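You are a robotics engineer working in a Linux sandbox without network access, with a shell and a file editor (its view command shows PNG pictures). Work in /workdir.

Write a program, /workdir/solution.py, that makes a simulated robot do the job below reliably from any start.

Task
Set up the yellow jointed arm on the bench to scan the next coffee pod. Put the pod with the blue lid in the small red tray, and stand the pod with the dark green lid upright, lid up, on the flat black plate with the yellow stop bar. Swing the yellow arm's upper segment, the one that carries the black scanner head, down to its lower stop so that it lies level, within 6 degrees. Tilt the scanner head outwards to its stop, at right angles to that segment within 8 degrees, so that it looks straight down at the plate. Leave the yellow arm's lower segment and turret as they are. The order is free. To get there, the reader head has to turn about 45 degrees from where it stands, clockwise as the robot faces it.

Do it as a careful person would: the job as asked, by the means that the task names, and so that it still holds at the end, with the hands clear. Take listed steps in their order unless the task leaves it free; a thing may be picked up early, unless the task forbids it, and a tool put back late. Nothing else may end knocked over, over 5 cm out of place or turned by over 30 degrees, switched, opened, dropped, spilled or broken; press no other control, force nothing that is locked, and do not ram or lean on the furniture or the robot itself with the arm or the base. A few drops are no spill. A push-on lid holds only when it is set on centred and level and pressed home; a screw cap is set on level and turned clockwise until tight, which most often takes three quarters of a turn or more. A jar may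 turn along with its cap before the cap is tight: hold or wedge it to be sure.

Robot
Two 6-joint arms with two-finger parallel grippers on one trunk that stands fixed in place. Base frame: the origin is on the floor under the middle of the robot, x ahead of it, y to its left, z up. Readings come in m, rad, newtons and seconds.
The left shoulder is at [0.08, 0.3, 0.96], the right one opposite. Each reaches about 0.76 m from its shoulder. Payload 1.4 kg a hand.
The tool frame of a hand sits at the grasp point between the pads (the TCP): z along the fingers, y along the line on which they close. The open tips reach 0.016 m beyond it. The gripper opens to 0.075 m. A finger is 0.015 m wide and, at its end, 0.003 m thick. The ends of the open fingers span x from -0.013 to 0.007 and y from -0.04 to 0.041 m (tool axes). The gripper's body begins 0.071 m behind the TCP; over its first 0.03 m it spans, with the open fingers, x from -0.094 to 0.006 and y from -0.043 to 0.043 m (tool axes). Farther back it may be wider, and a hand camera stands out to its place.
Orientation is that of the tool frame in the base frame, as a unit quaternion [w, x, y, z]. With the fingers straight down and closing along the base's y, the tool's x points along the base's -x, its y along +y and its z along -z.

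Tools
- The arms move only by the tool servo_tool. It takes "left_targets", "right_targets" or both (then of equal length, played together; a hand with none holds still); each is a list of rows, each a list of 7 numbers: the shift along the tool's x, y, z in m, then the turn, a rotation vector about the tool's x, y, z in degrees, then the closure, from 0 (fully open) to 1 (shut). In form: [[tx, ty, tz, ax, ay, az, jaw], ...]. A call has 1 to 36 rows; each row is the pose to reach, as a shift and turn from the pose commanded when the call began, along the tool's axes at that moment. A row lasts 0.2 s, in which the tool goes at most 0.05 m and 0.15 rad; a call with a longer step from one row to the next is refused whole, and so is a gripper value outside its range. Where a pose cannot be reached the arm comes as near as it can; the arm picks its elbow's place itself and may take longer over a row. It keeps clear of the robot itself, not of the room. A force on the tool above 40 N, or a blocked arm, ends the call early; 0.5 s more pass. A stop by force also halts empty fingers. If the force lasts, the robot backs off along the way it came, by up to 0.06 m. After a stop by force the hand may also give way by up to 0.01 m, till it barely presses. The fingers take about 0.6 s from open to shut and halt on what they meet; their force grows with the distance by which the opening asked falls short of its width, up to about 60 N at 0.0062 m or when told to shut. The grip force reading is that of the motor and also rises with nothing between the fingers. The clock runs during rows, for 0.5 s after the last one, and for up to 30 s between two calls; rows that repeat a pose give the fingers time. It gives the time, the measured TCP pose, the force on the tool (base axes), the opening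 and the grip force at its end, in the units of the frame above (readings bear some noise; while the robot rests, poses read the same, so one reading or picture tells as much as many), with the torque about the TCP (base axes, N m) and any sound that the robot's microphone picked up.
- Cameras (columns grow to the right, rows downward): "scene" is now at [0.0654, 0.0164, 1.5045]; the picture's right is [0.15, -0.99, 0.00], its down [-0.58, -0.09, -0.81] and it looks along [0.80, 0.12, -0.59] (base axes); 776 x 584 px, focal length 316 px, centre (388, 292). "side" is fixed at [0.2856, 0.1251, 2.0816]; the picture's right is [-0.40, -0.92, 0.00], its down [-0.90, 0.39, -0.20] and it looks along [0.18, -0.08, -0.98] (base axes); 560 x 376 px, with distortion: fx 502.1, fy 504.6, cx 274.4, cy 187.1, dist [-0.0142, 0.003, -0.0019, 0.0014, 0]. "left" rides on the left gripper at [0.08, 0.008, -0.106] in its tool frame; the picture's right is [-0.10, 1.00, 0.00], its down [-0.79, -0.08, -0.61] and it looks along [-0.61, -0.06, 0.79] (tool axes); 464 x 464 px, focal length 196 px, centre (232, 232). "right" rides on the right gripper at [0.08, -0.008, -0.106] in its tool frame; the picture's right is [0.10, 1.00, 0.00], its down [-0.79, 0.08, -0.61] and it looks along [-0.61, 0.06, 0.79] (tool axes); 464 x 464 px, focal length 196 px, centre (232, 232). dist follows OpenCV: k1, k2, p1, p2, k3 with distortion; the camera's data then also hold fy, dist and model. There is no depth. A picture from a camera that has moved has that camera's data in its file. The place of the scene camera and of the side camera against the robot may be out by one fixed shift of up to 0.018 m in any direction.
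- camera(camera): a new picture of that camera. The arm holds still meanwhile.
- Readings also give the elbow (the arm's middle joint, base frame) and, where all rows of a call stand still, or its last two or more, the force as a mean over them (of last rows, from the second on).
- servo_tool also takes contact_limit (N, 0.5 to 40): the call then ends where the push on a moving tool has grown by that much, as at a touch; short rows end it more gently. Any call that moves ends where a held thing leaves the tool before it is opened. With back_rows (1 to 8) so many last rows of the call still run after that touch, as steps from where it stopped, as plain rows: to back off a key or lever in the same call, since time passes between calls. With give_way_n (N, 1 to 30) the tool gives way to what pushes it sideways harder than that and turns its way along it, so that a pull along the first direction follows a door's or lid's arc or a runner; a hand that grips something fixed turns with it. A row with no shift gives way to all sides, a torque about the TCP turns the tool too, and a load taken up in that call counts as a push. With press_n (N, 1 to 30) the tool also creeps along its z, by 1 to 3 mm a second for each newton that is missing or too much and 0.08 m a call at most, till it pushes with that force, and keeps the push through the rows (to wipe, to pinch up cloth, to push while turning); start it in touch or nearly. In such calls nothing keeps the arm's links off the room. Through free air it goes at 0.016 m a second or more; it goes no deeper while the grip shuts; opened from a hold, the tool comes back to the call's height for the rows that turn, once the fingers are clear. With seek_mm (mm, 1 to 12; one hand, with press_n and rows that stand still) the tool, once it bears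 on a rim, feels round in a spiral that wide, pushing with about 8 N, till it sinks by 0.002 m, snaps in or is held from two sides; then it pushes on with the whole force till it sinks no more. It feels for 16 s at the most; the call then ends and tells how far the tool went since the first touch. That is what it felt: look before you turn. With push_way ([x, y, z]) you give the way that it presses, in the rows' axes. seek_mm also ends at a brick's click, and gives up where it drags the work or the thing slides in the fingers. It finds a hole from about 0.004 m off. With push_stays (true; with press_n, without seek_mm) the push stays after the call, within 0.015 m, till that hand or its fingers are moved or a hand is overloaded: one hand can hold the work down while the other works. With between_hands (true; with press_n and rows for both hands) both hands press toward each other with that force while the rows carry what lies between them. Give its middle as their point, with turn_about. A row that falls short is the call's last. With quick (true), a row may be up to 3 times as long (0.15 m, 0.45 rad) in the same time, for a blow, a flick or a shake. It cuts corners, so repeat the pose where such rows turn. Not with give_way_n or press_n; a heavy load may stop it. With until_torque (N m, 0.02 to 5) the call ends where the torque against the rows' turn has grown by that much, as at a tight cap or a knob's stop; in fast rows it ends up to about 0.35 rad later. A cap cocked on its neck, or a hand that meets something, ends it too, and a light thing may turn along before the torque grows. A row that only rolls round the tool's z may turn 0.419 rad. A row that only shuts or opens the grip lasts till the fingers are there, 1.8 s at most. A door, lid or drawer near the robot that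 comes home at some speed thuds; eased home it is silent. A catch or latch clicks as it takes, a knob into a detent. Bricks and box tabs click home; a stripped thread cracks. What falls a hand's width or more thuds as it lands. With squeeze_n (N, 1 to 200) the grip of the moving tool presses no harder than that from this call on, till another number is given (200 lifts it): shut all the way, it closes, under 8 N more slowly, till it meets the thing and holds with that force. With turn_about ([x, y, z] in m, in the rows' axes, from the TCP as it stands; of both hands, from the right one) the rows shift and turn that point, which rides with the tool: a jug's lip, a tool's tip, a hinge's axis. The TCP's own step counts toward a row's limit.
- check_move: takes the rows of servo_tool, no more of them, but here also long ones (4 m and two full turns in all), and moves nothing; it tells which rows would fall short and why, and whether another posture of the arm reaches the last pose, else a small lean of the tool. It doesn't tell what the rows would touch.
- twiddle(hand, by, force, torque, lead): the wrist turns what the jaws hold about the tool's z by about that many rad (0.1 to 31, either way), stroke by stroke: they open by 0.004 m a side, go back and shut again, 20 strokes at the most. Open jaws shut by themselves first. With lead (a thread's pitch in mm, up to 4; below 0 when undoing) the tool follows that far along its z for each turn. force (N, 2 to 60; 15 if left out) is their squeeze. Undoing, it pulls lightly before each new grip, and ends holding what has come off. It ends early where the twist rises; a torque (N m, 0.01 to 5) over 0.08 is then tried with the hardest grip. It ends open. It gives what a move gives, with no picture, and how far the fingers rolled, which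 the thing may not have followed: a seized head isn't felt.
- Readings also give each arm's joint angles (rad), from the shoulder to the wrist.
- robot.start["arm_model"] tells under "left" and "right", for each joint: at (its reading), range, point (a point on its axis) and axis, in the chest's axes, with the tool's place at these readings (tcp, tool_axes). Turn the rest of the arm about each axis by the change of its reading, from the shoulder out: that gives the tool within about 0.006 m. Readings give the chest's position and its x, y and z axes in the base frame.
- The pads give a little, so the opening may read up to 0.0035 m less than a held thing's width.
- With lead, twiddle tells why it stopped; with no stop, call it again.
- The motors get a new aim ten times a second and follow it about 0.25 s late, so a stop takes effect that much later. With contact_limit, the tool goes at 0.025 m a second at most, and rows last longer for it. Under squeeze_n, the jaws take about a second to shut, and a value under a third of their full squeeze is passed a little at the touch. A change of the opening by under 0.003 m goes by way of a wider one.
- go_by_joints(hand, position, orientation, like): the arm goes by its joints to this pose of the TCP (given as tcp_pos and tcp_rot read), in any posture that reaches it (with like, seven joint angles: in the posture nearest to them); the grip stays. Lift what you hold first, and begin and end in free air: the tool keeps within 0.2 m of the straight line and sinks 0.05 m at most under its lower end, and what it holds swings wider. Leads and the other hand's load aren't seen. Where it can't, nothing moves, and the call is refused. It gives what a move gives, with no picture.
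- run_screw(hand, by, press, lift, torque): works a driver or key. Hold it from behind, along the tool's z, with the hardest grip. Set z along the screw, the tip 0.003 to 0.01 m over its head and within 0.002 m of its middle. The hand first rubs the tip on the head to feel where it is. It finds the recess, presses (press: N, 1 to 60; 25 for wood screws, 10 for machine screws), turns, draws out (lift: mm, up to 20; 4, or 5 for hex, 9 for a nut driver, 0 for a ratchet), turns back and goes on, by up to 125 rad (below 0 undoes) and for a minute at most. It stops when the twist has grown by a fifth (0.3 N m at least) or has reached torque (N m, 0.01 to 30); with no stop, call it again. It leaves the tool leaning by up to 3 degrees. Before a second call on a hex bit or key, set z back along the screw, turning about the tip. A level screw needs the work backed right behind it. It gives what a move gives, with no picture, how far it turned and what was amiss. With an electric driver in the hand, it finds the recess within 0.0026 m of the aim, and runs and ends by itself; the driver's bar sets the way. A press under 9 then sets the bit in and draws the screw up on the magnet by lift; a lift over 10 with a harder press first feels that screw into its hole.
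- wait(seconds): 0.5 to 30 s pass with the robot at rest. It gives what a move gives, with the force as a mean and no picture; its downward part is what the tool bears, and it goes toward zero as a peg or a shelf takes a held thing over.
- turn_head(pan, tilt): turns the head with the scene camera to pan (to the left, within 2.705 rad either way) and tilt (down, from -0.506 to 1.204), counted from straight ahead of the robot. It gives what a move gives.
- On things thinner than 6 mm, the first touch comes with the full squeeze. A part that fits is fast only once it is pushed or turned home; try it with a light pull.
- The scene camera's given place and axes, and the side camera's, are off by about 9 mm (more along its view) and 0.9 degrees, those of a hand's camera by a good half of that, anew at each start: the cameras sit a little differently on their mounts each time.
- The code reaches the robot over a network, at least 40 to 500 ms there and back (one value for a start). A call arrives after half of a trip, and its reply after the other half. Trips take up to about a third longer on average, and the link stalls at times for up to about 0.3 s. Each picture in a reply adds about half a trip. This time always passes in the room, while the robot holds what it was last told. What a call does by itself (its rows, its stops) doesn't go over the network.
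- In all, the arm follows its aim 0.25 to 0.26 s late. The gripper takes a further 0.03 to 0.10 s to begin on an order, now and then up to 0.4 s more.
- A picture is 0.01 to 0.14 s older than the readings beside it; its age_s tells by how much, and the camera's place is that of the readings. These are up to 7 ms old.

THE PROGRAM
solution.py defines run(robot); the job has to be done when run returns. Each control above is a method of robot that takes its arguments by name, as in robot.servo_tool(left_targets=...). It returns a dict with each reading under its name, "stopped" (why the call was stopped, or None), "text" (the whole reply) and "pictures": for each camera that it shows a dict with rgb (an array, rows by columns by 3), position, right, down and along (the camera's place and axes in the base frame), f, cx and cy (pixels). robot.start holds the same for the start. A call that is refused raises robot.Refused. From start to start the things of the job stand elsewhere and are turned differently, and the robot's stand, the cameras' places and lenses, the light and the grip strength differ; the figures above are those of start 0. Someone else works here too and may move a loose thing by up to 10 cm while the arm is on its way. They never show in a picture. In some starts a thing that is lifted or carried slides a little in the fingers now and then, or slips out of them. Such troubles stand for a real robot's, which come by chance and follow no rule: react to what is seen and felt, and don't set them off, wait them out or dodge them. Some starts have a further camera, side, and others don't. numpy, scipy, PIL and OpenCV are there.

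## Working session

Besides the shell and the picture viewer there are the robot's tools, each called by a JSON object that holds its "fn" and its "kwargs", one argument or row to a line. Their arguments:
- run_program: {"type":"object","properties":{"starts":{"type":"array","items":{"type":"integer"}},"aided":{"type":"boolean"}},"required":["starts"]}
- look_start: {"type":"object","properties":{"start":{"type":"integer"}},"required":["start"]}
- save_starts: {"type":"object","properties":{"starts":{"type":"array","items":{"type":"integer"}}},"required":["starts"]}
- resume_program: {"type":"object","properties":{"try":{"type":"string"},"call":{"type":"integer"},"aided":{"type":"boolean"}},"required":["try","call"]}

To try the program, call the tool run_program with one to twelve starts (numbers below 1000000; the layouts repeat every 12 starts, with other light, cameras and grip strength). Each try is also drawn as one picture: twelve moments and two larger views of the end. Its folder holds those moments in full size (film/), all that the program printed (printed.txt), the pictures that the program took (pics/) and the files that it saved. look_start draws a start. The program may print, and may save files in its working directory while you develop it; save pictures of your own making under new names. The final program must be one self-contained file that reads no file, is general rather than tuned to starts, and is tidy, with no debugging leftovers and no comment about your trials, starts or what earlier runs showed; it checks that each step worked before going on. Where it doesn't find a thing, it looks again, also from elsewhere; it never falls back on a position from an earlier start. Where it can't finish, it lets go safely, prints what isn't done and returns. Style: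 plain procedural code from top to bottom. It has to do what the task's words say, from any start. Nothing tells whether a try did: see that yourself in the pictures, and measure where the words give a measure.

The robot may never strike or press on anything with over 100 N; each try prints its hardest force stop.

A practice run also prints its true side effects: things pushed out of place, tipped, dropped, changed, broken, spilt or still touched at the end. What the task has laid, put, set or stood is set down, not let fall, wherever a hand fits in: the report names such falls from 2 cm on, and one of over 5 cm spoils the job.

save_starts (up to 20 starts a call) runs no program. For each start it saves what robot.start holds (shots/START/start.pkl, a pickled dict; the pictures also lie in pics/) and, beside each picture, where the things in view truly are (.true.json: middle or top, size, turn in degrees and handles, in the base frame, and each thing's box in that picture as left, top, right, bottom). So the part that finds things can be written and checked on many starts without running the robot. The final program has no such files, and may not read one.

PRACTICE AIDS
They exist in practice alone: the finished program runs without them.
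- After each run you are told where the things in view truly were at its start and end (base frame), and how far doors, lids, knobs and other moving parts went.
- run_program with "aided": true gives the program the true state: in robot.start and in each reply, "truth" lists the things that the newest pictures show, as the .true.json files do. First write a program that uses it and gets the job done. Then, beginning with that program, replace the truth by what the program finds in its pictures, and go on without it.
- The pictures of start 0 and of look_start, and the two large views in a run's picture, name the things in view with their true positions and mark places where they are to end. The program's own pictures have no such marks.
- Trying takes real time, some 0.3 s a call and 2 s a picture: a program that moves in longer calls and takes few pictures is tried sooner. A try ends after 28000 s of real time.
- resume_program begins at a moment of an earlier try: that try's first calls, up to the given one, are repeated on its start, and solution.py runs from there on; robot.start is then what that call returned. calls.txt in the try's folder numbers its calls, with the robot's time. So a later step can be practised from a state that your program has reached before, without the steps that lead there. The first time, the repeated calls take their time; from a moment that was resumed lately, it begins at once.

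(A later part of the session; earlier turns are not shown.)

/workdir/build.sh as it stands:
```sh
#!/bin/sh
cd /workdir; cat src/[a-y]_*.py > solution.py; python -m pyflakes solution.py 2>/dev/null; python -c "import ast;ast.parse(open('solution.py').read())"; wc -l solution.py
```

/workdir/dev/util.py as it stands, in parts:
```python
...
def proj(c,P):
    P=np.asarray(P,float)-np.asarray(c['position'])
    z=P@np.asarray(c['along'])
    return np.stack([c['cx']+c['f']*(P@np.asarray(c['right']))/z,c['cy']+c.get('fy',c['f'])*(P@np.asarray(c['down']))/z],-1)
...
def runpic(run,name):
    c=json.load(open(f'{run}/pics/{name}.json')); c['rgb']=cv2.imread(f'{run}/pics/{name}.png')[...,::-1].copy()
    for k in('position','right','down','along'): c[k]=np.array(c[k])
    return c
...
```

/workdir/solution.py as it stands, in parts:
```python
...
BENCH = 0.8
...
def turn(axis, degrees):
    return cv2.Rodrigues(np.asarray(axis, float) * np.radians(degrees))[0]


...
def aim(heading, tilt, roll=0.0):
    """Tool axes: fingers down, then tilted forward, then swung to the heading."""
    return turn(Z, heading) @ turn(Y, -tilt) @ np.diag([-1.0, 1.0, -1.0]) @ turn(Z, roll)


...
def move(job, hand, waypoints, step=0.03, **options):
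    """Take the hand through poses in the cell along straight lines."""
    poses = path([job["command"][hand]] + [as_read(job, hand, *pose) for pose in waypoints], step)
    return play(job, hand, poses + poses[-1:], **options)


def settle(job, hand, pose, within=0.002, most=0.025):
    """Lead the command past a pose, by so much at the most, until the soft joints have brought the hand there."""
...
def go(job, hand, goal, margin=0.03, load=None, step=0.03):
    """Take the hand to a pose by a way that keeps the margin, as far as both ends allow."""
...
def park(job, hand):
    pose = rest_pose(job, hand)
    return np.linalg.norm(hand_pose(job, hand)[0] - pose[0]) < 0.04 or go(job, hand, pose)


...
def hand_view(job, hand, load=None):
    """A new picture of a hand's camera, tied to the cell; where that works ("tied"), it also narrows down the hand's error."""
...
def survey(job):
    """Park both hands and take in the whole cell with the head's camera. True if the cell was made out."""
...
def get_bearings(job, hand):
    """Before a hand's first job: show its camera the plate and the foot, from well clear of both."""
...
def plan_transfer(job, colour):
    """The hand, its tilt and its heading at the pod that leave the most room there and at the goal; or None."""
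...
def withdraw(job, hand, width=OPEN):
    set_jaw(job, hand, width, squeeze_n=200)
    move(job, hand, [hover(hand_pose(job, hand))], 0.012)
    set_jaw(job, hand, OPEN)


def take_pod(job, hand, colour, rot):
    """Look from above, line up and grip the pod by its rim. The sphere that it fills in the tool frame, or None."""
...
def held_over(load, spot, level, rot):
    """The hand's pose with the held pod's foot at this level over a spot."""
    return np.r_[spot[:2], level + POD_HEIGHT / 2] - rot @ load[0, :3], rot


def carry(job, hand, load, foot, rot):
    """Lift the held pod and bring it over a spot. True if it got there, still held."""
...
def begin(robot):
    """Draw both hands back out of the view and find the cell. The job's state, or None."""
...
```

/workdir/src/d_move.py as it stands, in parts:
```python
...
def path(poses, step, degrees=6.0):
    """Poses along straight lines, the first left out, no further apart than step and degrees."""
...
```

```bash
cd /workdir && cat src/h_arm.py src/x_run.py src/y_debug.py
```

```text
# ---- The yellow arm. Both joints are pushed with shut fingers. The turret turns easily away from the robot,
# so the fingers slant and drift to bear a little the other way, where its stop holds it.

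GIVE = 0.0025  # how far the finger tips stay behind their reading when they push the head


def press_stroke(job, heading, tilt, arm):
    """Poses that lay the fingers' straight edge on the upper segment, arm metres from the elbow, and take it down."""
    def touch(share, gap=0.0):
        rot = aim(heading, tilt + share * (80 - tilt))
        along = turn(X, job["lift"] - share * (job["lift"] + 6))
        return ELBOW_HUB + along @ [0.002 - 0.005 * share, arm, 0.019 + gap] - rot @ [0.007, 0, -0.006], rot

    return [touch(0, 0.022)] + [touch(share) for share in np.linspace(0, 1, 7)]


def tilt_stroke(job, heading, tilt):
    """Poses that bring the finger tips in beside the head's lower corner and swing it to right angles, from either side.
    The tips ride higher on the head as the gap under the upper segment widens."""
    way, upper = np.sign(job["fold"]), turn(X, job["lift"])
    rot = aim(way * heading, tilt)

    def touch(share, aside, rise=0.0):
        fold = (1 - share) * job["fold"]
        corner = turn(X, -fold) @ [-0.001 - 0.004 * np.sqrt(share), -way * 0.0205, -0.074]
        offset = [0, -way * (0.006 + aside), 0.011 + 0.009 * (1 - abs(fold) / 45) ** 2 + rise]
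        return wrist_hub(job["lift"]) + upper @ (corner + offset) - rot @ [-0.013, 0, 0.016], rot

    return [touch(0, 0.018, -0.012), touch(0, 0.012)] + [touch(share, -GIVE) for share in np.linspace(0, 1, 7)]


def drawn_back(pose, by=0.08):
    return pose[0] - by * unit(pose[1][:, 2] * [1, 1, 0]), pose[1]


def plan_stroke(job, stroke_at, choices, touched):
    """The hand and the choice, earlier ones preferred, that leave room along the stroke; or None."""
    blocks, shape, best, plan = obstacles(job, touched), hand_spheres(0.0), 0.004, None
    for hand in SIDE:
        for rank, choice in enumerate(choices):
            stroke = stroke_at(job, *choice)
            gap = min(room(job, hand, pose, shape, blocks) for pose in [drawn_back(stroke[0])] + stroke)
            score = min(gap, 0.03) * (1 - 0.5 * rank / len(choices)) * (1.1 if hand in job["mount"] else 1)
            if score > best:
                best, plan = score, (hand, choice)
    note("stroke", str(plan), best)
    return plan


def line_up(job, stroke_at, choices, touched):
    """Bring a shut hand to face the stroke's start and look there. The hand and its stroke, or None."""
    for _ in range(3):
        plan = plan_stroke(job, stroke_at, choices, touched)
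        if not plan:
            return None
        hand, stroke = plan[0], stroke_at(job, *plan[1])
        park(job, other(hand))
        if hand in job["mount"]:
            set_jaw(job, hand, 0.0, squeeze_n=SQUEEZE)
            return (hand, stroke) if go(job, hand, drawn_back(stroke[0]), 0.04) and hand_view(job, hand)["tied"] else None
        get_bearings(job, hand)
    return None


def push(job, hand, stroke, stop_within=0.0):
    """Follow a stroke against friction to its end, or to a stop near its end. The wrist is soft, so the command
    runs ahead of the hand by as much as the hand has lagged."""
    poses = path(stroke, 0.001)
    points = np.array([pos for pos, _ in poses])
    lengths = np.r_[0, np.cumsum(np.linalg.norm(np.diff(points, axis=0), axis=1))]
    done, stalls = 0.0, 0
    for _ in range(36):
        ahead = done + min(0.012, 0.7 * (lengths[-1] - done) + 0.001)
        goal = as_read(job, hand, *poses[min(np.searchsorted(lengths, ahead), len(poses) - 1)])
        (pos, rot), (led_pos, led_rot) = read_pose(job, hand), job["command"][hand]
        rows = path([(led_pos, led_rot), (goal[0] + led_pos - pos, goal[1] @ rot.T @ led_rot)], 0.006)
        if np.linalg.norm(led_pos - pos) > 0.1 or not play(job, hand, rows):
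            return
        misses = np.linalg.norm(points - hand_pose(job, hand)[0], axis=1)
        reached = lengths[np.argmin(misses)]
        note("push", reached * 1000, lengths[-1] * 1000, "off", (hand_pose(job, hand)[0] - points[np.argmin(misses)]) * 1000,
             "lead", (job["command"][hand][0] - read_pose(job, hand)[0]) * 1000, angle_between(job["command"][hand][1], read_pose(job, hand)[1]), angle_between(goal[1], read_pose(job, hand)[1]))
        pressing = np.linalg.norm(job["command"][hand][0] - read_pose(job, hand)[0]) > 0.055
        stalls = stalls + 1 if pressing and lengths[-1] - stop_within < reached < done + 0.002 else 0
        if stalls == 2 or reached > lengths[-1] - 0.002 or misses.min() > 0.02:
            return
        done = max(done, reached)


def lower_segment(job):
    choices = [(heading, tilt, arm) for arm in (0.18, 0.15, 0.12) for heading, tilt in ((20, 80), (0, 80), (30, 90), (10, 90), (35, 100))]
    lined = line_up(job, press_stroke, choices, ["upper"])
    if not lined:
        return
    hand, stroke = lined
    if move(job, hand, stroke[:1], 0.015) and settle(job, hand, stroke[0], 0.004):
        push(job, hand, stroke, 0.025)
        job["lift"] = 0.0
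    pos, rot = hand_pose(job, hand)
    move(job, hand, [(pos + 0.03 * Z, rot), drawn_back((pos + 0.03 * Z, rot))], 0.015)


def tilt_head(job):
    choices = [(heading, tilt) for tilt in (116, 112, 105) for heading in (20, 30)]
    lined = line_up(job, tilt_stroke, choices, ["upper", "head"])
    if not lined:
        return
    (hand, stroke), way = lined, np.sign(job["fold"])
    if (settle(job, hand, drawn_back(stroke[0]), 0.004) and move(job, hand, stroke[:1], 0.012)
            and move(job, hand, stroke[1:2], 0.008) and settle(job, hand, stroke[1], 0.003, 0.015)):
        push(job, hand, stroke[1:])
        job["fold"] = 0.0
    pos, rot = hand_pose(job, hand)
    clear = pos - way * 0.015 * Y - 0.008 * Z, rot
    move(job, hand, [clear, drawn_back(clear)], 0.012)


# ---- The job.

def begin(robot):
    """Draw both hands back out of the view and find the cell. The job's state, or None."""
    job = {"robot": robot, "reading": robot.start, "cell": (np.zeros(3), np.eye(3)), "jaw": dict.fromkeys(SIDE, 0.0), "mount": {},
           "pods": {}, "tray": None, "lift": 0.0, "fold": 0.0, "arm seen": False, "gaze": None, "failed": []}
    job["command"] = {hand: read_pose(job, hand) for hand in SIDE}
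    job["error"] = {hand: {"mean": np.zeros(15), "cov": np.diag(ERROR_SPREAD ** 2), "at": job["command"][hand]} for hand in SIDE}
    for hand in SIDE:
        pos, rot = read_pose(job, hand)
        move(job, hand, [(pos + [-0.05, 0, 0.04], rot), rest_pose(job, hand)])
    for job["gaze"] in ((0.0, 0.8), (0.2, 0.7), (-0.2, 0.9), (0.0, 0.6)):
        job["reading"] = robot.turn_head(pan=job["gaze"][0], tilt=job["gaze"][1])
        job["cell"] = find_cell(picture(job, "scene"))
        if job["cell"]:
            return job
    return None


def open_steps(job):
    """What the last survey shows to be left, in the order in which it is done."""
    checks = {"put the blue pod in the tray": pod_in_place(job, "blue"),
              "stand the green pod on the plate": pod_in_place(job, "green"),
              "lower the upper segment": job["arm seen"] and abs(job["lift"]) < 3,
              "tilt the scanner head": job["arm seen"] and abs(job["fold"]) < 4}
    return [step for step, done in checks.items() if not done]


def run(robot):
    job = begin(robot)
    if job is None:
        print("Not done: the yellow arm and its plate weren't found, so nothing was moved.")
        return
    goes = {}
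    while survey(job):
        steps = [step for step in open_steps(job) if goes.get(step, 0) < 4]
        if not steps:
            break
        step = steps[0]
        note("==", step)
        goes[step] = goes.get(step, 0) + 1
        if "pod" in step:
            colour = "blue" if "blue" in step else "green"
            if colour in job["pods"] and job["tray"]:
                move_pod(job, colour)
        elif job["arm seen"] and "segment" in step:
            lower_segment(job)
        elif job["arm seen"]:
            tilt_head(job)
    left = open_steps(job)
    print("Not done: " + "; ".join(left) + "." if left else "Done.", list(goes.values()))


LOGGING = True


def note(*a):
    print(*[np.round(np.asarray(x, float), 1).tolist() if isinstance(x, (np.ndarray, list, tuple)) else round(float(x), 4) if isinstance(x, (float, np.floating)) else x for x in a], file=open("notes.txt", "a") if LOGGING else None)


SHOWN = [0]


def show(view, outline, centre, fit):
    im = (255 * (view["rgb"][..., ::-1] / 255) ** .6 * (1 - .25 * view["hidden"][..., None] * [0, 1, 1])).astype(np.uint8).copy()
    for u, h in zip(project(view, displaced(outline[:, :3], centre, fit["move"]))[0], fit["hits"]):
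        if abs(u).max() < 5000:
            cv2.circle(im, tuple((u + .5).astype(int)), 1, (0, 255, 0) if h else (255, 0, 255), -1)
    SHOWN[0] += 1
    cv2.imwrite("fit%02d.jpg" % SHOWN[0], im)
```

```bash
cd /workdir && cat dev/lib.py dev/s1.py dev/s3.py dev/h1.py dev/sum.sh dev/util.py; ls shots shots/0; ls runs/010_start46; cat shots/0/pics/*scene.true.json 2>/dev/null | head -80
```

```text
import sys,glob; sys.path.insert(0,'/workdir/dev')
from util import *
for f in sorted(glob.glob('/workdir/src/[a-y]_*.py')): exec(compile(open(f).read(),f,'exec'))
np.set_printoptions(precision=1,suppress=True,linewidth=170)
def draw(v,o,centre=np.zeros(3),move=np.zeros(6),hits=None,sc=1,im=None):
    if im is None:
        im=(255*(v['rgb'][...,::-1]/255)**.6*(1-.25*v['hidden'][...,None]*[0,1,1])).astype(np.uint8)
        im=cv2.resize(im,None,fx=sc,fy=sc,interpolation=cv2.INTER_CUBIC)
    for k,u in enumerate(project(v,displaced(o[:,:3],centre,move))[0]):
        if abs(u).max()<5000: cv2.circle(im,tuple(((u+.5)*sc).astype(int)),1 if sc<2 else 2,(0,255,0) if hits is None or hits[k] else (255,0,255),-1)
    return im
LOGGING=False
exec(open('/workdir/dev/lib.py').read())
import time
def note(*a): pass
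for s in range(20):
    d=load(s);t=truth(s);T=np.array(t['yellow arm turret']['pivot'])*[1,1,0];v=make_view(d['pictures']['scene']);t0=time.time()
    cell=find_cell(v);t1=time.time()
    if cell is None: print(s,'no cell');continue
    class R: camera=staticmethod(lambda camera:d)
    job=dict(robot=R,reading=d,cell=cell,error={h:{'mean':np.zeros(15)} for h in SIDE},tray=None,lift=0,fold=0)
    v=scene_view(job);t2=time.time();ok=measure_arm(job,v);job['tray']=find_tray(v);t3=time.time()
    P=find_standing_pods(job,v,np.array([0.08,0.25,0.845]),(0.2,0.38));t4=time.time()
    tr=job['tray'];print(s,(cell[0]-T)*1000,'%.1f'%np.degrees(np.arctan2(cell[1][1,0],cell[1][0,0])),ok,'%.1f %.1f'%(job['lift'],job['fold']),'tray',tr and ((tr[0]+T-t['reject tray']['centre'])[:2]*1000,round((np.degrees(np.arctan2(tr[1][1,0],tr[1][0,0]))-t['reject tray']['yaw'])%180-90)),np.diff([t0,t1,t2,t3,t4]))
    o=''
    for p in P[:4]:
        n=min(('coffee pod','rejected decaf pod'),key=lambda n:np.linalg.norm(p['centre']+T-t[n]['centre']));e=(p['centre']+T-t[n]['centre'])*1000
        o+=' | %s %.2f %.2f (%.2f %.2f)'%((n[:3]+str(e[:2]) if np.linalg.norm(e)<20 else '--'),p['score'],p['hits'],*p['tint'])
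    print('    ',o)
exec(open('/workdir/dev/lib.py').read())
import time
def mkjob(s):
    d=load(s);t=truth(s);T=np.array(t['yellow arm turret']['pivot'])*[1,1,0]
    job=dict(reading=d,cell=(T,np.eye(3)),error={h:{'mean':np.zeros(15)} for h in SIDE},lift=30,fold=45,mount={},failed=[])
    job['tray']=(np.array(t['reject tray']['centre'])-T)*[1,1,0]+BENCH*Z,turn(Z,(t['reject tray']['yaw'])%180-90)
    job['pods']={c:dict(centre=np.array(t[n]['centre'])-T,axes=np.eye(3)) for c,n in(('green','coffee pod'),('blue','rejected decaf pod'))}
    return job
if __name__=='__main__':
  for s in range(12):
    job=mkjob(s);t0=time.time();print('==',s,job['cell'][0]*1000)
    plan_transfer(job,'blue');job['pods']['blue']['centre']=job['tray'][0]+0.027*Z;plan_transfer(job,'green')
    plan_stroke(job,press_stroke,[(heading, tilt, arm) for arm in (0.18, 0.15, 0.12) for heading, tilt in ((20, 80), (0, 80), (30, 90), (10, 90), (35, 100))],['upper']);job['lift']=0
    plan_stroke(job,tilt_stroke,[(heading, tilt) for heading in (20, 30, 12) for tilt in (120, 110, 100)],['upper','head'])
exec(open('/workdir/dev/lib.py').read())
import os
def handpic(run,k):
    names=sorted(os.path.basename(f)[:-4] for f in glob.glob(run+'/pics/*.png') if ('left' in f or 'right' in f) and '000_' not in f)
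    return runpic(run,names[k-1]),names[k-1]
if __name__=='__main__':
    ims=[]
    for s,k,box in((33,14,(250,120,370,230)),(24,15,(225,140,345,250)),(35,13,(235,120,355,230))):
        c,n=handpic(f'runs/009_start{s}',k);print(n)
        ims.append(gridcrop(c,box,4.3))
    cv2.imwrite('v/a.png',np.hstack(ims))
#!/bin/sh
# compact story of a run
for d in "$@"; do echo "#### $d"; grep -E "^==|^plan|^stroke|^arm|SHORT|STOP|RESYNC|NOT SEEN|LOST|^down|tray shift|FAIL" $d/notes.txt | awk '/^arm/{printf "[%s %s] ",$2,$4; next} /^==/{printf "\n%s: ",$4; next} {gsub(/left hand would fall short: /,""); gsub(/right hand would fall short: /,""); gsub(/\(1 is at the shoulder\)/,""); printf "%s | ", substr($0,1,75)}'; echo; done
import json,pickle,glob,numpy as np,cv2,sys
sys.path.insert(0,'/workdir')
from mont import mont
def load(s): return pickle.load(open(f'/workdir/shots/{s}/start.pkl','rb'))
def truth(s):
    th={}
    for f in glob.glob(f'/workdir/shots/{s}/pics/*.true.json'):
        for t in json.load(open(f))['things']:
            th[t['name']+('_top' if 'top' in t else '')]=t
    return th
def proj(c,P):
    P=np.asarray(P,float)-np.asarray(c['position'])
    z=P@np.asarray(c['along'])
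    return np.stack([c['cx']+c['f']*(P@np.asarray(c['right']))/z,c['cy']+c.get('fy',c['f'])*(P@np.asarray(c['down']))/z],-1)
def ray(c,uv):
    uv=np.asarray(uv,float)
    return ((uv[...,0:1]-c['cx'])/c['f'])*np.asarray(c['right'])+((uv[...,1:2]-c['cy'])/c.get('fy',c['f']))*np.asarray(c['down'])+np.asarray(c['along'])
def runpic(run,name):
    c=json.load(open(f'{run}/pics/{name}.json')); c['rgb']=cv2.imread(f'{run}/pics/{name}.png')[...,::-1].copy()
    for k in('position','right','down','along'): c[k]=np.array(c[k])
    return c
def crop(c,uv,r,scale):
    im=cv2.copyMakeBorder(c['rgb'][...,::-1],r,r,r,r,cv2.BORDER_CONSTANT)
    u,v=int(uv[0]),int(uv[1])
    return cv2.resize(im[v:v+2*r,u:u+2*r],None,fx=scale,fy=scale,interpolation=cv2.INTER_CUBIC)
def gridcrop(c,box,scale,step=10,gamma=0.7):
    l,t,r,b=box
    im=c['rgb'][t:b,l:r,::-1]
    im=(255*(im/255.)**gamma).astype(np.uint8)
    im=cv2.resize(im,None,fx=scale,fy=scale,interpolation=cv2.INTER_CUBIC)
    for u in range((l//step+1)*step,r,step):
        x=int((u-l+0.5)*scale); cv2.line(im,(x,0),(x,8),(0,255,255),1)
        if u%(2*step)==0: cv2.putText(im,str(u),(x-12,20),0,0.4,(0,255,255),1)
    for v in range((t//step+1)*step,b,step):
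        y=int((v-t+0.5)*scale); cv2.line(im,(0,y),(8,y),(0,255,255),1)
        if v%(2*step)==0: cv2.putText(im,str(v),(10,y+4),0,0.4,(0,255,255),1)
    return im
shots:
0
1
10
11
12
13
14
15
16
17
18
19
2
3
4
5
6
7
8
9

shots/0:
pics
start.pkl
calls.txt
film
film.png
fit01.jpg
fit02.jpg
fit03.jpg
fit04.jpg
fit05.jpg
fit06.jpg
fit07.jpg
fit08.jpg
fit09.jpg
fit10.jpg
fit11.jpg
fit12.jpg
fit13.jpg
fit14.jpg
fit15.jpg
fit16.jpg
fit17.jpg
notes.txt
pics
printed.txt
solution.py
{"time_s": 0.0, "things": [{"name": "rejected decaf pod", "centre": [0.518, 0.14, 0.825], "size": [0.05, 0.05, 0.045], "yaw": 120.0, "tilt": 0, "foot_top_z": [0.803, 0.848], "box": [352, 390, 373, 416]}, {"name": "reject tray", "top": [0.613, 0.3, 0.805], "size": [0.098, 0.158], "yaw": -68.0}, {"name": "coffee pod", "centre": [0.456, -0.037, 0.822], "size": [0.05, 0.05, 0.045], "yaw": 96.0, "tilt": 0, "foot_top_z": [0.8, 0.845], "box": [426, 423, 450, 453]}, {"name": "reading nest", "top": [0.512, 0.165, 0.803], "size": [0.128, 0.18], "yaw": 90.0, "box": [312, 377, 386, 457]}, {"name": "yellow arm upper segment", "centre": [0.506, -0.02, 1.224], "handles": [[0.51, 0.062, 1.271]], "moves": "turns", "axis": [1.0, 0.0, 0.0], "pivot": [0.51, -0.085, 1.186], "now": 30.0, "shut_open": [0.0, 60.0], "box": [355, 204, 507, 324]}, {"name": "reader head", "centre": [0.509, 0.124, 1.282], "handles": [[0.51, 0.119, 1.263]], "moves": "turns", "axis": [-1.0, 0.0, 0.0], "pivot": [0.51, 0.132, 1.311], "now": 45.0, "shut_open": [0.0, 45.0], "box": [336, 195, 381, 264]}, {"name": "leak tester lid", "centre": [0.495, 0.45, 0.896], "handles": [[0.513, 0.45, 0.937]], "moves": "turns", "axis": [0.0, -1.0, 0.0], "pivot": [0.44, 0.45, 0.89], "now": -0.0, "shut_open": [0.0, 105.0], "box": [205, 358, 244, 404]}, {"name": "leak tester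 catch", "centre": [0.571, 0.45, 0.879], "handles": [[0.573, 0.45, 0.886]], "moves": "turns", "axis": [0.0, 0.0, 1.0], "pivot": [0.573, 0.45, 0.869], "now": 0.0, "shut_open": [0.0, 90.0]}, {"name": "reject tray", "centre": [0.613, 0.3, 0.827], "size": [0.11, 0.17, 0.05], "yaw": -68.0, "tilt": 1, "foot_top_z": [0.8, 0.853], "box": [289, 335, 337, 401]}, {"name": "yellow arm turret", "centre": [0.503, -0.13, 0.912], "moves": "turns", "axis": [0.0, 0.0, 1.0], "pivot": [0.51, -0.13, 0.865], "now": -0.0, "shut_open": [0.0, -70.0], "box": [462, 378, 505, 430]}, {"name": "rear case flap", "centre": [0.443, -0.478, 1.026], "handles": [[0.431, -0.478, 1.071]], "moves": "turns", "axis": [0.0, -1.0, 0.0], "pivot": [0.458, -0.478, 0.972], "now": 104.0, "shut_open": [0.0, 150.0], "box": [672, 395, 776, 437]}, {"name": "leak test button", "centre": [0.613, 0.5, 0.866], "handles": [[0.613, 0.5, 0.873]], "moves": "slides", "axis": [0.0, 0.0, -1.0], "now": -0.0, "shut_open": [0.0, 0.004]}, {"name": "yellow arm lower segment", "centre": [0.51, -0.108, 1.053], "handles": [[0.51, -0.107, 1.058]], "moves": "turns", "axis": [-1.0, 0.0, 0.0], "pivot": [0.51, -0.13, 0.93], "now": -0.0, "shut_open": [0.0, -20.0], "box": [473, 308, 502, 397]}, {"name": "right case flap", "centre": [0.63, -0.353, 1.032], "handles": [[0.63, -0.347, 1.078]], "moves": "turns", "axis": [-1.0, 0.0, 0.0], "pivot": [0.63, -0.363, 0.977], "now": 98.0, "shut_open": [0.0, 150.0], "box": [567, 265, 649, 392]}, {"name": "shipping case", "centre": [0.63, -0.478, 0.886], "size": [0.23, 0.344, 0.172], "yaw": 90.0, "tilt": 0, "foot_top_z": [0.8, 0.972], "box": [549, 303, 741, 482]}, {"name": "check scale", "centre": [0.522, 0.655, 0.809], "size": [0.18, 0.25, 0.018], "yaw": 90.0, "tilt": 0, "foot_top_z": [0.8, 0.818], "box": [157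, 362, 220, 430]}]}
```

View /workdir/start0/pics/000_scene.png

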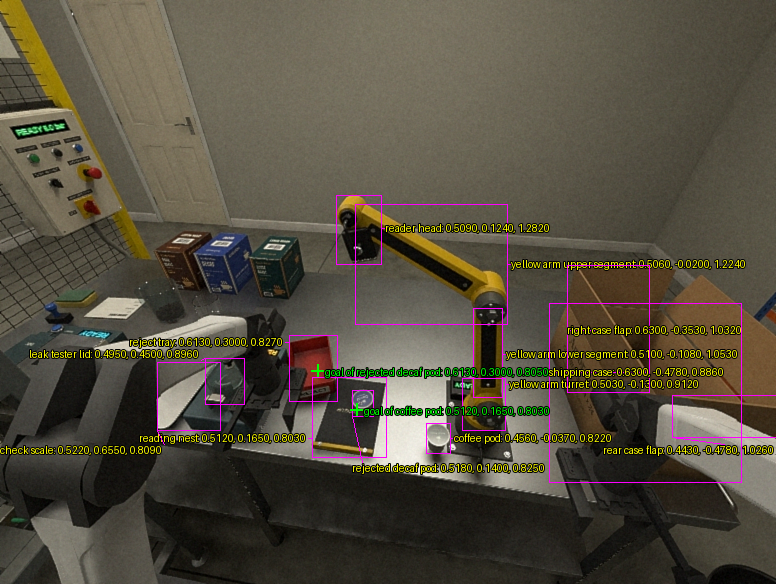

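```bash
cd /workdir && dev/sum.sh runs/010_start46 && grep -nE "^hand|^lid|NOT SEEN|^plan" runs/010_start46/notes.txt | cut -c1-110 | head -40; ls runs/010_start46/pics | tr '\n' ' '
```

```text
#### runs/010_start46
[30.0 44.8] 
blue: plan blue left 45 40 60 10.5912 11.4558 | plan blue left 35 -60 60 14.5921 13.6905 | tray shift [0.0, -1.6, 0.0] | down [0.6, -0.4, 0.1] | [30.0 44.7] 
green: plan green left 55 -70 -20 9.3297 17.0 | NOT SEEN True | [30.0 44.6] 
green: plan green left 55 -30 -20 6.0123 17.0 | NOT SEEN True | [30.0 44.7] 
green: plan green left 50 -50 -30 4.3701 17.0 | down [1.0, -1.2, 1.0] | [30.0 44.6] 
upper: stroke ('right', (10, 90, 0.12)) 0.0138 | stroke ('right', (10, 90, 0.12)) 0.0152 | play right 2 [0.3, -0.2, 0.7] 0.0 STOP stopped in row 2 (right hand): the a | [-0.3 43.6] 
scanner: stroke ('right', (20, 116)) 0.033 | [0.6 -1.5] 
7:lid [35.2, 99.2, 844.9] 0.86 24 -0.04 0.17
8:lid [23.5, 321.7, 847.8] 0.62 24 0.25 0.06
10:plan blue left 45 40 60 10.5912 11.4558
15:hand left 161 179 [-13.5, -7.0, -6.0] [-0.8, 1.5, 1.2] sd [0.8, 1.2, 1.1]
16:plan blue left 35 -60 60 14.5921 13.6905
19:hand left 101 127 [-0.5, -1.6, -2.5] [0.0, 0.1, -0.3] sd [1.1, 0.6, 0.6]
20:lid [22.8, 323.0, 849.3] 0.87 24 0.35 0.11
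23:hand left 79 118 [0.2, -4.0, -0.1] [-0.1, -0.2, -0.3] sd [0.7, 0.5, 0.4]
24:lid [22.0, 323.0, 849.4] 0.84 24 0.33 0.09
27:hand left 66 112 [1.1, -0.5, 0.5] [-0.1, -0.2, 0.3] sd [0.6, 0.4, 0.3]
28:lid [20.7, 323.4, 849.9] 0.73 22 0.33 0.08
38:hand left 45 51 [-6.3, 16.9, 2.1] [-0.2, 0.1, 0.6] sd [0.9, 0.9, 0.5]
54:lid [35.2, 99.2, 844.9] 0.86 24 -0.04 0.17
55:lid [4.2, 428.6, 849.9] 0.81 24 0.27 0.13
57:plan green left 55 -70 -20 9.3297 17.0
60:hand left 50 57 [1.8, -14.7, 4.8] [0.2, 0.5, -0.9] sd [1.3, 2.0, 1.2]
61:lid [35.4, 99.0, 844.8] 0.77 24 -0.09 0.08
64:hand left 48 55 [0.3, -1.6, 0.1] [-0.0, 0.3, -0.7] sd [0.9, 1.5, 0.6]
65:lid [35.3, 99.8, 845.0] 0.65 24 -0.13 -0.01
73:hand left 36 51 [-0.0, -0.5, 1.0] [-0.0, -0.1, -0.0] sd [0.8, 1.4, 0.4]
74:NOT SEEN True
83:lid [35.2, 99.2, 844.9] 0.85 24 -0.04 0.17
84:lid [3.9, 428.7, 849.9] 0.81 24 0.27 0.13
86:plan green left 55 -30 -20 6.0123 17.0
89:hand left 47 52 [2.0, 3.0, -0.5] [0.1, -0.3, 1.5] sd [0.9, 0.7, 0.3]
90:lid [34.4, 99.8, 845.0] 0.72 24 -0.02 0.13
95:hand left 39 44 [0.5, 0.2, -0.1] [-0.1, 0.1, -0.0] sd [1.5, 0.9, 0.3]
96:NOT SEEN True
105:lid [35.2, 99.2, 844.9] 0.86 24 -0.04 0.17
106:lid [4.1, 428.7, 849.9] 0.81 24 0.27 0.13
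108:plan green left 50 -50 -30 4.3701 17.0
111:hand left 44 55 [-1.8, -1.0, -1.3] [0.0, -0.1, -0.3] sd [1.8, 1.3, 1.3]
112:lid [34.9, 99.6, 845.2] 0.88 24 -0.04 0.21
115:hand left 49 55 [-0.1, -0.1, 0.6] [0.0, 0.2, -0.1] sd [1.1, 1.1, 0.6]
116:lid [35.1, 99.6, 845.1] 0.79 24 -0.07 0.08
120:hand left 42 50 [-0.3, -0.3, 0.2] [-0.1, 0.1, -0.4] sd [1.0, 1.2, 0.5]
121:lid [35.0, 100.1, 845.1] 0.5 24 -0.11 -0.06
131:hand left 63 83 [1.7, 3.4, -2.0] [0.3, -0.4, 0.5] sd [0.2, 0.4, 0.3]
145:lid [4.2, 428.6, 849.9] 0.81 24 0.27 0.13
146:lid [0.4, 292.0, 847.9] 0.77 24 -0.03 0.15
000_left.json 000_left.png 000_right.json 000_right.png 000_scene.json 000_scene.png 000_side.json 000_side.png 007_scene.json 007_scene.png 008_scene.json 008_scene.png 013_left.json 013_left.png 017_left.json 017_left.png 020_left.json 020_left.png 024_left.json 024_left.png 038_left.json 038_left.png 054_scene.json 054_scene.png 058_left.json 058_left.png 061_left.json 061_left.png 076_left.json 076_left.png 085_scene.json 085_scene.png 089_left.json 089_left.png 097_left.json 097_left.png 105_scene.json 105_scene.png 109_left.json 109_left.png 112_left.json 112_left.png 118_left.json 118_left.png 131_left.json 131_left.png 146_scene.json 146_scene.png 150_right.json 150_right.png 155_right.json 155_right.png 195_scene.json 195_scene.png 199_right.json 199_right.png 233_scene.json 233_scene.png 
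```

```bash
cd /workdir && cat > /tmp/m.py <<'E'
exec(open('/workdir/dev/lib.py').read())
ims=[]
for r,n in (('010_start46','061_left'),('010_start46','076_left'),('010_start46','020_left'),('010_start46','118_left')):
    c=runpic('runs/'+r,n); ims.append(cv2.resize(c['rgb'][90:300,130:340,::-1],None,fx=1.6,fy=1.6,interpolation=cv2.INTER_CUBIC))
cv2.imwrite('v/a.png',np.hstack(ims))
E
python /tmp/m.py
```

```text
(no output)
```

View /workdir/v/a.png

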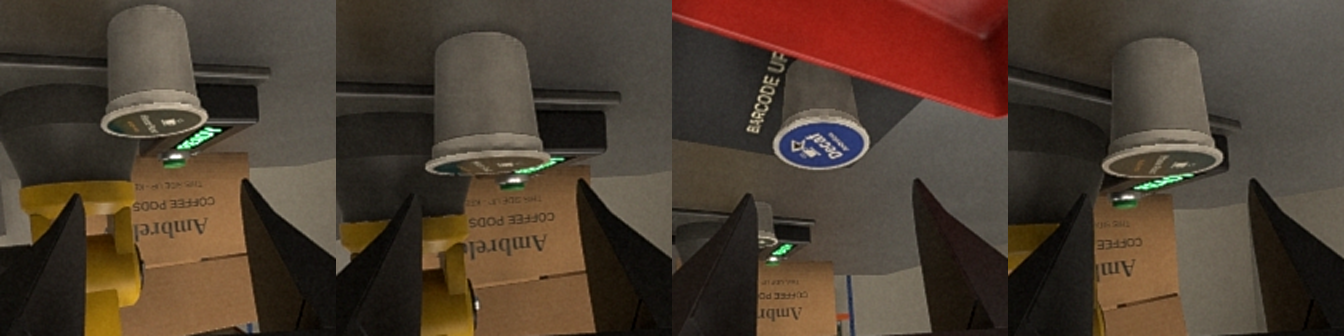

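```bash
cd /workdir && for d in runs/009_* runs/010_*; do echo -n "$d "; grep "^lid" $d/notes.txt | tail -2 | cut -d']' -f1 | tr '\n' ' '; grep -E "^play" $d/notes.txt | awk '{w=$7; if (w>0.03 && w<0.058) printf "%s ", w}' | tr ' ' '\n' | uniq | tr '\n' ' '; echo; done; cat runs/010_start46/printed.txt; tail -5 runs/010_start46/calls.txt
```

```text
runs/009_start24 lid [85.6, 419.9, 849.9 lid [1.2, 297.7, 847.9 0.0482 0.048 
runs/009_start25 lid [6.8, 432.0, 849.9 lid [0.9, 294.1, 847.9 0.048 0.0477 
runs/009_start29 lid [39.3, 406.1, 849.9 lid [-21.5, 279.7, 847.9 0.0479 
runs/009_start30 lid [9.6, 431.1, 849.9 lid [0.2, 293.6, 847.8 0.048 
runs/009_start33 lid [8.8, 430.1, 849.9 lid [-1.2, 294.4, 847.9 0.0478 0.0477 
runs/009_start35 lid [34.4, 417.1, 850.0 lid [-0.1, 293.8, 848.0 0.0482 0.0479 
runs/010_start38 lid [-16.5, 430.0, 849.9 lid [1.0, 296.3, 847.9 0.0477 0.0481 
runs/010_start39 lid [-21.3, 424.8, 849.9 lid [-1.5, 295.3, 847.9 0.0482 0.0479 
runs/010_start40 lid [110.9, 454.7, 849.9 lid [1.1, 297.6, 847.9 0.0482 0.0479 
runs/010_start43 lid [-23.4, 406.8, 850.0 lid [1.1, 294.4, 847.9 0.0479 0.0481 
runs/010_start44 lid [44.9, 420.5, 849.9 lid [-20.8, 282.0, 847.9 0.0481 0.0483 
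runs/010_start46 lid [4.5, 428.9, 849.9 lid [0.5, 291.8, 847.9 0.0474 0.0478 
Done. [1, 3, 1, 1]
200 240.6 s check_move
201 243.9 s servo_tool
202 244.1 s check_move
203 248.5 s servo_tool
204 248.7 s camera
```

```bash
cd /workdir && cp -r src src_v1 && ./build.sh && cp solution.py solution_v1.py && cat > dev/z_drop.py <<'E'


def topple(job, colour, where, heading, lean, level=0.004):
    """practice only: take a pod and lay it over"""
    plan = plan_transfer(job, colour)
    plan = get_bearings(job, plan[0]) and plan_transfer(job, colour)
    hand, tilt, here = plan
    load = take_pod(job, hand, colour, aim(here, tilt))
    foot = np.array([where[0], where[1], BENCH])
    carry(job, hand, load, foot, aim(heading, tilt))
    rot = turn(turn(Z, heading) @ lean[0], lean[1]) @ aim(heading, tilt)
    up = held_over(load, foot, BENCH + 0.04, rot)
    move(job, hand, [up], 0.01)
    down = held_over(load, foot, BENCH + 0.012 + level, rot)
    move(job, hand, [down], 0.01); settle(job, hand, down)
    withdraw(job, hand)
    return hand


def tell(job):
    r = job["robot"].camera(camera="scene")
    for t in r["truth"]:
        if "pod" in t["name"]:
            print(t, job["cell"][0].round(3))


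def run(robot):
    job = begin(robot)
    survey(job)
    hand = topple(job, "green", (-0.03, 0.16), -20, (X, 70))
    park(job, hand)
    tell(job)
    robot.wait(seconds=3)
    tell(job)
    for pos, h, t in (((-0.09, 0.2, 0.93), -20, 20), ((-0.06, 0.18, 0.9), -20, 30), ((-0.06, 0.22, 0.9), -60, 20)):
        go(job, hand, (np.array(pos), aim(h, t))); hand_view(job, hand)
    hand = topple(job, "blue", (0.0, 0.29), -20, (X, -70))
    park(job, hand)
    tell(job)
    for pos, h, t in (((-0.07, 0.3, 0.93), -20, 20), ((-0.04, 0.3, 0.9), 0, 30)):
        go(job, hand, (np.array(pos), aim(h, t))); hand_view(job, hand)
E
cat solution_v1.py dev/z_drop.py > solution.py
```

```text
1117 solution.py
```

{"fn": "run_program", "kwargs": {
  "starts": [2],
  "aided": true
}}

```text
start 2: the program crashed; ended at 19 s after 14 calls; force stops 0; side effects: none; picture: runs/011_start2/film.png
truly, at the start (base frame, m): rejected decaf pod middle [0.585, 0.094, 0.825], turned 37.0 degrees; reject tray top [0.57, 0.2, 0.803], turned 90.0 degrees; coffee pod middle [0.635, -0.102, 0.822], turned 97.0 degrees; reading nest top [0.562, 0.065, 0.803], turned 90.0 degrees; yellow arm upper segment middle [0.556, -0.12, 1.224], turned to 30.0 degrees (shut 0.0, open 60.0); reader head middle [0.559, 0.024, 1.282], turned to 45.0 degrees (shut 0.0, open 45.0); leak tester lid middle [0.545, 0.35, 0.896], turned to -0.0 degrees (shut 0.0, open 105.0); yellow arm turret middle [0.553, -0.23, 0.912], turned to 0.0 degrees (shut 0.0, open -70.0); reject tray middle [0.57, 0.2, 0.825], turned 90.0 degrees; leak tester catch middle [0.621, 0.35, 0.879], turned to 0.0 degrees (shut 0.0, open 90.0); yellow arm lower segment middle [0.56, -0.208, 1.053], turned to -0.0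 degrees (shut 0.0, open -20.0); read button middle [0.651, -0.27, 0.84], slid to -0.0 (shut 0.0, open 0.004); leak test button middle [0.663, 0.4, 0.866], slid to -0.0 (shut 0.0, open 0.004); check scale middle [0.572, 0.555, 0.809], turned 90.0 degrees; rear case flap middle [0.493, -0.578, 1.026], turned to 104.0 degrees (shut 0.0, open 150.0); right case flap middle [0.68, -0.453, 1.032], turned to 98.0 degrees (shut 0.0, open 150.0)
truly, at the end (base frame, m): rejected decaf pod middle [0.585, 0.094, 0.825], turned 37.0 degrees; reject tray top [0.57, 0.2, 0.803], turned 90.0 degrees; coffee pod middle [0.568, -0.05, 0.822], turned 96.0 degrees; reading nest top [0.562, 0.065, 0.803], turned 90.0 degrees; yellow arm upper segment middle [0.556, -0.12, 1.224], turned to 30.0 degrees (shut 0.0, open 60.0); reader head middle [0.559, 0.024, 1.282], turned to 45.0 degrees (shut 0.0, open 45.0); yellow arm turret middle [0.553, -0.23, 0.912], turned to -0.0 degrees (shut 0.0, open -70.0); read button middle [0.651, -0.27, 0.84], slid to -0.0 (shut 0.0, open 0.004); yellow arm lower segment middle [0.56, -0.208, 1.053], turned to -0.0 degrees (shut 0.0, open -20.0); leak tester lid middle [0.545, 0.35, 0.896], turned to -0.0 degrees (shut 0.0, open 105.0); reject tray middle [0.57, 0.2, 0.825], turned 90.0 degrees; leak tester catch middle [0.621, 0.35, 0.879], turned to 0.0 degrees (shut 0.0, open 90.0); right case flap middle [0.68, -0.453, 1.032], turned to 98.0 degrees (shut 0.0, open 150.0); check scale middle [0.572, 0.555, 0.809], turned 90.0 degrees; leak test button middle [0.663, 0.4, 0.866], slid to -0.0 (shut 0.0, open 0.004)
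truly, parts that move: yellow arm upper segment turns from 0 (shut) to 60 (open) degrees: 30 at the start, 30 to 30 on the way, 30 at the end; reader head turns from 0 (shut) to 45 (open) degrees: 45 at the start, 45 to 45 on the way, 45 at the end; leak tester lid turns from 0 (shut) to 105 (open) degrees: -0 at the start, -0 to -0 on the way, -0 at the end; yellow arm turret turns from 0 (shut) to -70 (open) degrees: 0 at the start, 0 to 0 on the way, -0 at the end; leak tester catch turns from 0 (shut) to 90 (open) degrees: 0 at the start, 0 to 0 on the way, 0 at the end; yellow arm lower segment turns from 0 (shut) to -20 (open) degrees: -0 at the start, -0 to -0 on the way, -0 at the end; read button slides from 0 (shut) to 4 (open) mm: -0 at the start, -0 to -0 on the way, -0 at the end; leak test button slides from 0 (shut) to 4 (open) mm: -0 at the start, -0 to -0 on the way, -0 at the end
Traceback (most recent call last):
  File "solution.py", line 1147, in run
    hand = topple(job, "green", (-0.03, 0.16), -20, (X, 70))
  File "solution.py", line 1127, in topple
    carry(job, hand, load, foot, aim(heading, tilt))
    ~~~~~^^^^^^^^^^^^^^^^^^^^^^^^^^^^^^^^^^^^^^^^^^^
  File "solution.py", line 842, in carry
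    centre = pos + held @ load[0, :3]
                          ~~~~^^^^^^^
TypeError: 'NoneType' object is not subscriptable
```

```bash
cd /workdir && python - <<'E'
s=open('dev/z_drop.py').read()
s=s.replace('''    plan = plan_transfer(job, colour)
    plan = get_bearings(job, plan[0]) and plan_transfer(job, colour)
    hand, tilt, here = plan
    load = take_pod(job, hand, colour, aim(here, tilt))
''','''    load = None
    while load is None:
        survey(job)
        plan = plan_transfer(job, colour)
        plan = get_bearings(job, plan[0]) and plan_transfer(job, colour)
        hand, tilt, here = plan
        load = take_pod(job, hand, colour, aim(here, tilt))
''')
open('dev/z_drop.py','w').write(s)
E
cat solution_v1.py dev/z_drop.py > solution.py
```

```text
(no output)
```

{"fn": "run_program", "kwargs": {
  "starts": [2],
  "aided": true
}}

```text
start 2: the program ran to its end; ended at 134 s after 107 calls; force stops 0; side effects: reject tipped; picture: runs/012_start2/film.png
truly, at the start (base frame, m): rejected decaf pod middle [0.585, 0.094, 0.825], turned 37.0 degrees; reject tray top [0.57, 0.2, 0.803], turned 90.0 degrees; coffee pod middle [0.635, -0.102, 0.822], turned 97.0 degrees; reading nest top [0.562, 0.065, 0.803], turned 90.0 degrees; yellow arm upper segment middle [0.556, -0.12, 1.224], turned to 30.0 degrees (shut 0.0, open 60.0); reader head middle [0.559, 0.024, 1.282], turned to 45.0 degrees (shut 0.0, open 45.0); leak tester lid middle [0.545, 0.35, 0.896], turned to -0.0 degrees (shut 0.0, open 105.0); yellow arm turret middle [0.553, -0.23, 0.912], turned to 0.0 degrees (shut 0.0, open -70.0); reject tray middle [0.57, 0.2, 0.825], turned 90.0 degrees; leak tester catch middle [0.621, 0.35, 0.879], turned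 to 0.0 degrees (shut 0.0, open 90.0); yellow arm lower segment middle [0.56, -0.208, 1.053], turned to -0.0 degrees (shut 0.0, open -20.0); read button middle [0.651, -0.27, 0.84], slid to -0.0 (shut 0.0, open 0.004); leak test button middle [0.663, 0.4, 0.866], slid to -0.0 (shut 0.0, open 0.004); check scale middle [0.572, 0.555, 0.809], turned 90.0 degrees; rear case flap middle [0.493, -0.578, 1.026], turned to 104.0 degrees (shut 0.0, open 150.0); right case flap middle [0.68, -0.453, 1.032], turned to 98.0 degrees (shut 0.0, open 150.0)
truly, at the end (base frame, m): rejected decaf pod middle [0.514, -0.001, 0.823], turned -37.0 degrees; reject tray top [0.567, 0.207, 0.803], turned 90.0 degrees; coffee pod middle [0.55, -0.022, 0.822], turned 72.0 degrees; reading nest top [0.562, 0.065, 0.803], turned 90.0 degrees; yellow arm upper segment middle [0.556, -0.12, 1.224], turned to 30.0 degrees (shut 0.0, open 60.0); reader head middle [0.559, 0.024, 1.282], turned to 45.0 degrees (shut 0.0, open 45.0); reject tray middle [0.567, 0.207, 0.825], turned 90.0 degrees; leak tester lid middle [0.545, 0.35, 0.896], turned to -0.0 degrees (shut 0.0, open 105.0); yellow arm turret middle [0.553, -0.23, 0.912], turned to 0.0 degrees (shut 0.0, open -70.0); yellow arm lower segment middle [0.56, -0.208, 1.053], turned to -0.0 degrees (shut 0.0, open -20.0); rear case flap middle [0.493, -0.578, 1.026], turned to 104.0 degrees (shut 0.0, open 150.0); read button middle [0.651, -0.27, 0.84], slid to -0.0 (shut 0.0, open 0.004); right case flap middle [0.68, -0.453, 1.032], turned to 98.0 degrees (shut 0.0, open 150.0)
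truly, parts that move: yellow arm upper segment turns from 0 (shut) to 60 (open) degrees: 30 at the start, 30 to 30 on the way, 30 at the end; reader head turns from 0 (shut) to 45 (open) degrees: 45 at the start, 45 to 45 on the way, 45 at the end; leak tester lid turns from 0 (shut) to 105 (open) degrees: -0 at the start, -0 to -0 on the way, -0 at the end; yellow arm turret turns from 0 (shut) to -70 (open) degrees: 0 at the start, 0 to 0 on the way, 0 at the end; leak tester catch turns from 0 (shut) to 90 (open) degrees: 0 at the start, 0 to 0 on the way, 0 at the end; yellow arm lower segment turns from 0 (shut) to -20 (open) degrees: -0 at the start, -0 to -0 on the way, -0 at the end; read button slides from 0 (shut) to 4 (open) mm: -0 at the start, -0 to -0 on the way, -0 at the end; leak test button slides from 0 (shut) to 4 (open) mm: -0 at the start, -0 to -0 on the way, -0 at the end
{'name': 'rejected decaf pod', 'centre': [0.585, 0.094, 0.825], 'size': [0.05, 0.05, 0.045], 'yaw': 37.0, 'tilt': 0, 'foot_top_z': [0.803, 0.848]} [ 0.569 -0.213  0.   ]
{'name': 'coffee pod', 'centre': [0.55, -0.021, 0.822], 'size': [0.05, 0.05, 0.045], 'yaw': 72.0, 'tilt': 0, 'foot_top_z': [0.8, 0.845]} [ 0.569 -0.213  0.   ]
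{'name': 'rejected decaf pod', 'centre': [0.585, 0.094, 0.825], 'size': [0.05, 0.05, 0.045], 'yaw': 37.0, 'tilt': 0, 'foot_top_z': [0.803, 0.848]} [ 0.569 -0.213  0.   ]
{'name': 'coffee pod', 'centre': [0.55, -0.021, 0.822], 'size': [0.05, 0.05, 0.045], 'yaw': 72.0, 'tilt': 0, 'foot_top_z': [0.8, 0.845]} [ 0.569 -0.213  0.   ]
{'name': 'rejected decaf pod', 'centre': [0.514, -0.001, 0.823], 'size': [0.05, 0.05, 0.045], 'yaw': -37.0, 'tilt': 84, 'foot_top_z': [0.787, 0.859]} [ 0.569 -0.213  0.   ]
{'name': 'coffee pod', 'centre': [0.55, -0.022, 0.822], 'size': [0.05, 0.05, 0.045], 'yaw': 72.0, 'tilt': 0, 'foot_top_z': [0.8, 0.845]} [ 0.569 -0.213  0.   ]
```

```bash
cd /workdir && ls runs/012_start2/pics | grep png | tr '\n' ' '; cat > /tmp/m.py <<'E'
exec(open('/workdir/dev/lib.py').read())
import os
r='runs/012_start2'
names=sorted(os.path.basename(f)[:-4] for f in glob.glob(r+'/pics/*.png'))
sc=[n for n in names if 'scene' in n][-1]; hs=[n for n in names if 'left' in n or 'right' in n][-2:]
c=runpic(r,sc); uv=proj(c,[0.55,0.03,0.82]).astype(int)
ims=[cv2.resize(c['rgb'][uv[1]-58:uv[1]+58,uv[0]-70:uv[0]+70,::-1],(560,464),interpolation=cv2.INTER_CUBIC)]+[runpic(r,n)['rgb'][...,::-1] for n in hs]
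cv2.imwrite('v/a.png',np.hstack(ims))
E
python /tmp/m.py; tail -32 runs/012_start2/notes.txt | cut -c1-130
```

```text
000_left.png 000_right.png 000_scene.png 000_side.png 007_scene.png 008_scene.png 009_scene.png 014_right.png 017_right.png 023_right.png 061_scene.png 063_scene.png 066_right.png 070_right.png 073_right.png 077_scene.png 082_left.png 086_left.png 089_left.png 093_left.png 119_scene.png 122_left.png 126_left.png lid [23.6, 325.1, 849.2] 0.88 24 0.36 0.12
go left [13.6, 342.4, 891.2] tries 0 lack 0.0 ends [40.0, 25.0]
play left 3 [-1.9, 0.1, 0.8] 0.075
hand left 89 121 [-2.5, -1.0, 2.4] [0.3, 0.5, -0.0] sd [0.7, 0.6, 0.4]
lid [24.1, 324.6, 848.8] 0.87 24 0.35 0.1
play left 4 [-7.0, 1.9, -0.3] 0.075
settle 0 [-0.3, 0.2, 3.5] lead [0.0, 0.0, 0.0]
hand left 79 110 [-0.5, -0.4, 0.7] [0.0, -0.2, -0.0] sd [0.5, 0.5, 0.3]
lid [24.1, 325.0, 848.9] 0.84 24 0.35 0.08
play left 5 [-1.1, 1.0, 2.6] 0.075
play left 2 [-0.2, 0.8, 1.1] 0.075
settle 1 [-0.3, 0.9, -1.1] lead [-2.4, 0.6, -9.2]
play left 4 [-1.3, 0.8, 1.3] 0.0478
play left 4 [-0.7, 0.1, -3.0] 0.0477
play left 2 [0.2, 0.6, -1.5] 0.0477
settle 1 [-1.6, 0.9, -5.2] lead [1.8, -1.5, 8.9]
go left [-1.8, 290.0, 856.1] tries 0 lack 0.0 ends [15.0, 21.0]
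play left 8 [0.1, 0.0, -2.2] 0.0477
play left 13 [0.4, -0.2, 2.7] 0.0478
play left 4 [-3.3, -0.8, 6.1] 0.0477
settle 0 [3.6, -5.2, 28.9] lead [0.0, 0.0, 0.0]
play left 4 [-3.3, 0.1, 4.9] 0.0747
play left 8 [5.0, -0.5, -2.1] 0.0747
play left 4 [2.9, -1.4, -1.6] 0.0747
go left [-304.5, 545.7, 990.0] tries 0 lack 0.0 ends [7.0, 107.0]
play left 15 [2.7, -1.2, 1.8] 0.0747
go left [-70.0, 300.0, 930.0] tries 0 lack 0.0 ends [105.0, 45.0]
play left 13 [-9.6, 5.2, -2.2] 0.0747
hand left 128 148 [-0.8, 4.8, 0.9] [0.1, -0.6, 0.1] sd [0.4, 0.7, 0.9]
go left [-40.0, 300.0, 900.0] tries 0 lack 0.0 ends [43.0, 44.0]
play left 5 [5.4, -1.8, 0.9] 0.0747
hand left 89 116 [0.1, -0.3, 1.7] [0.2, -0.1, 0.4] sd [0.3, 0.6, 0.5]
```

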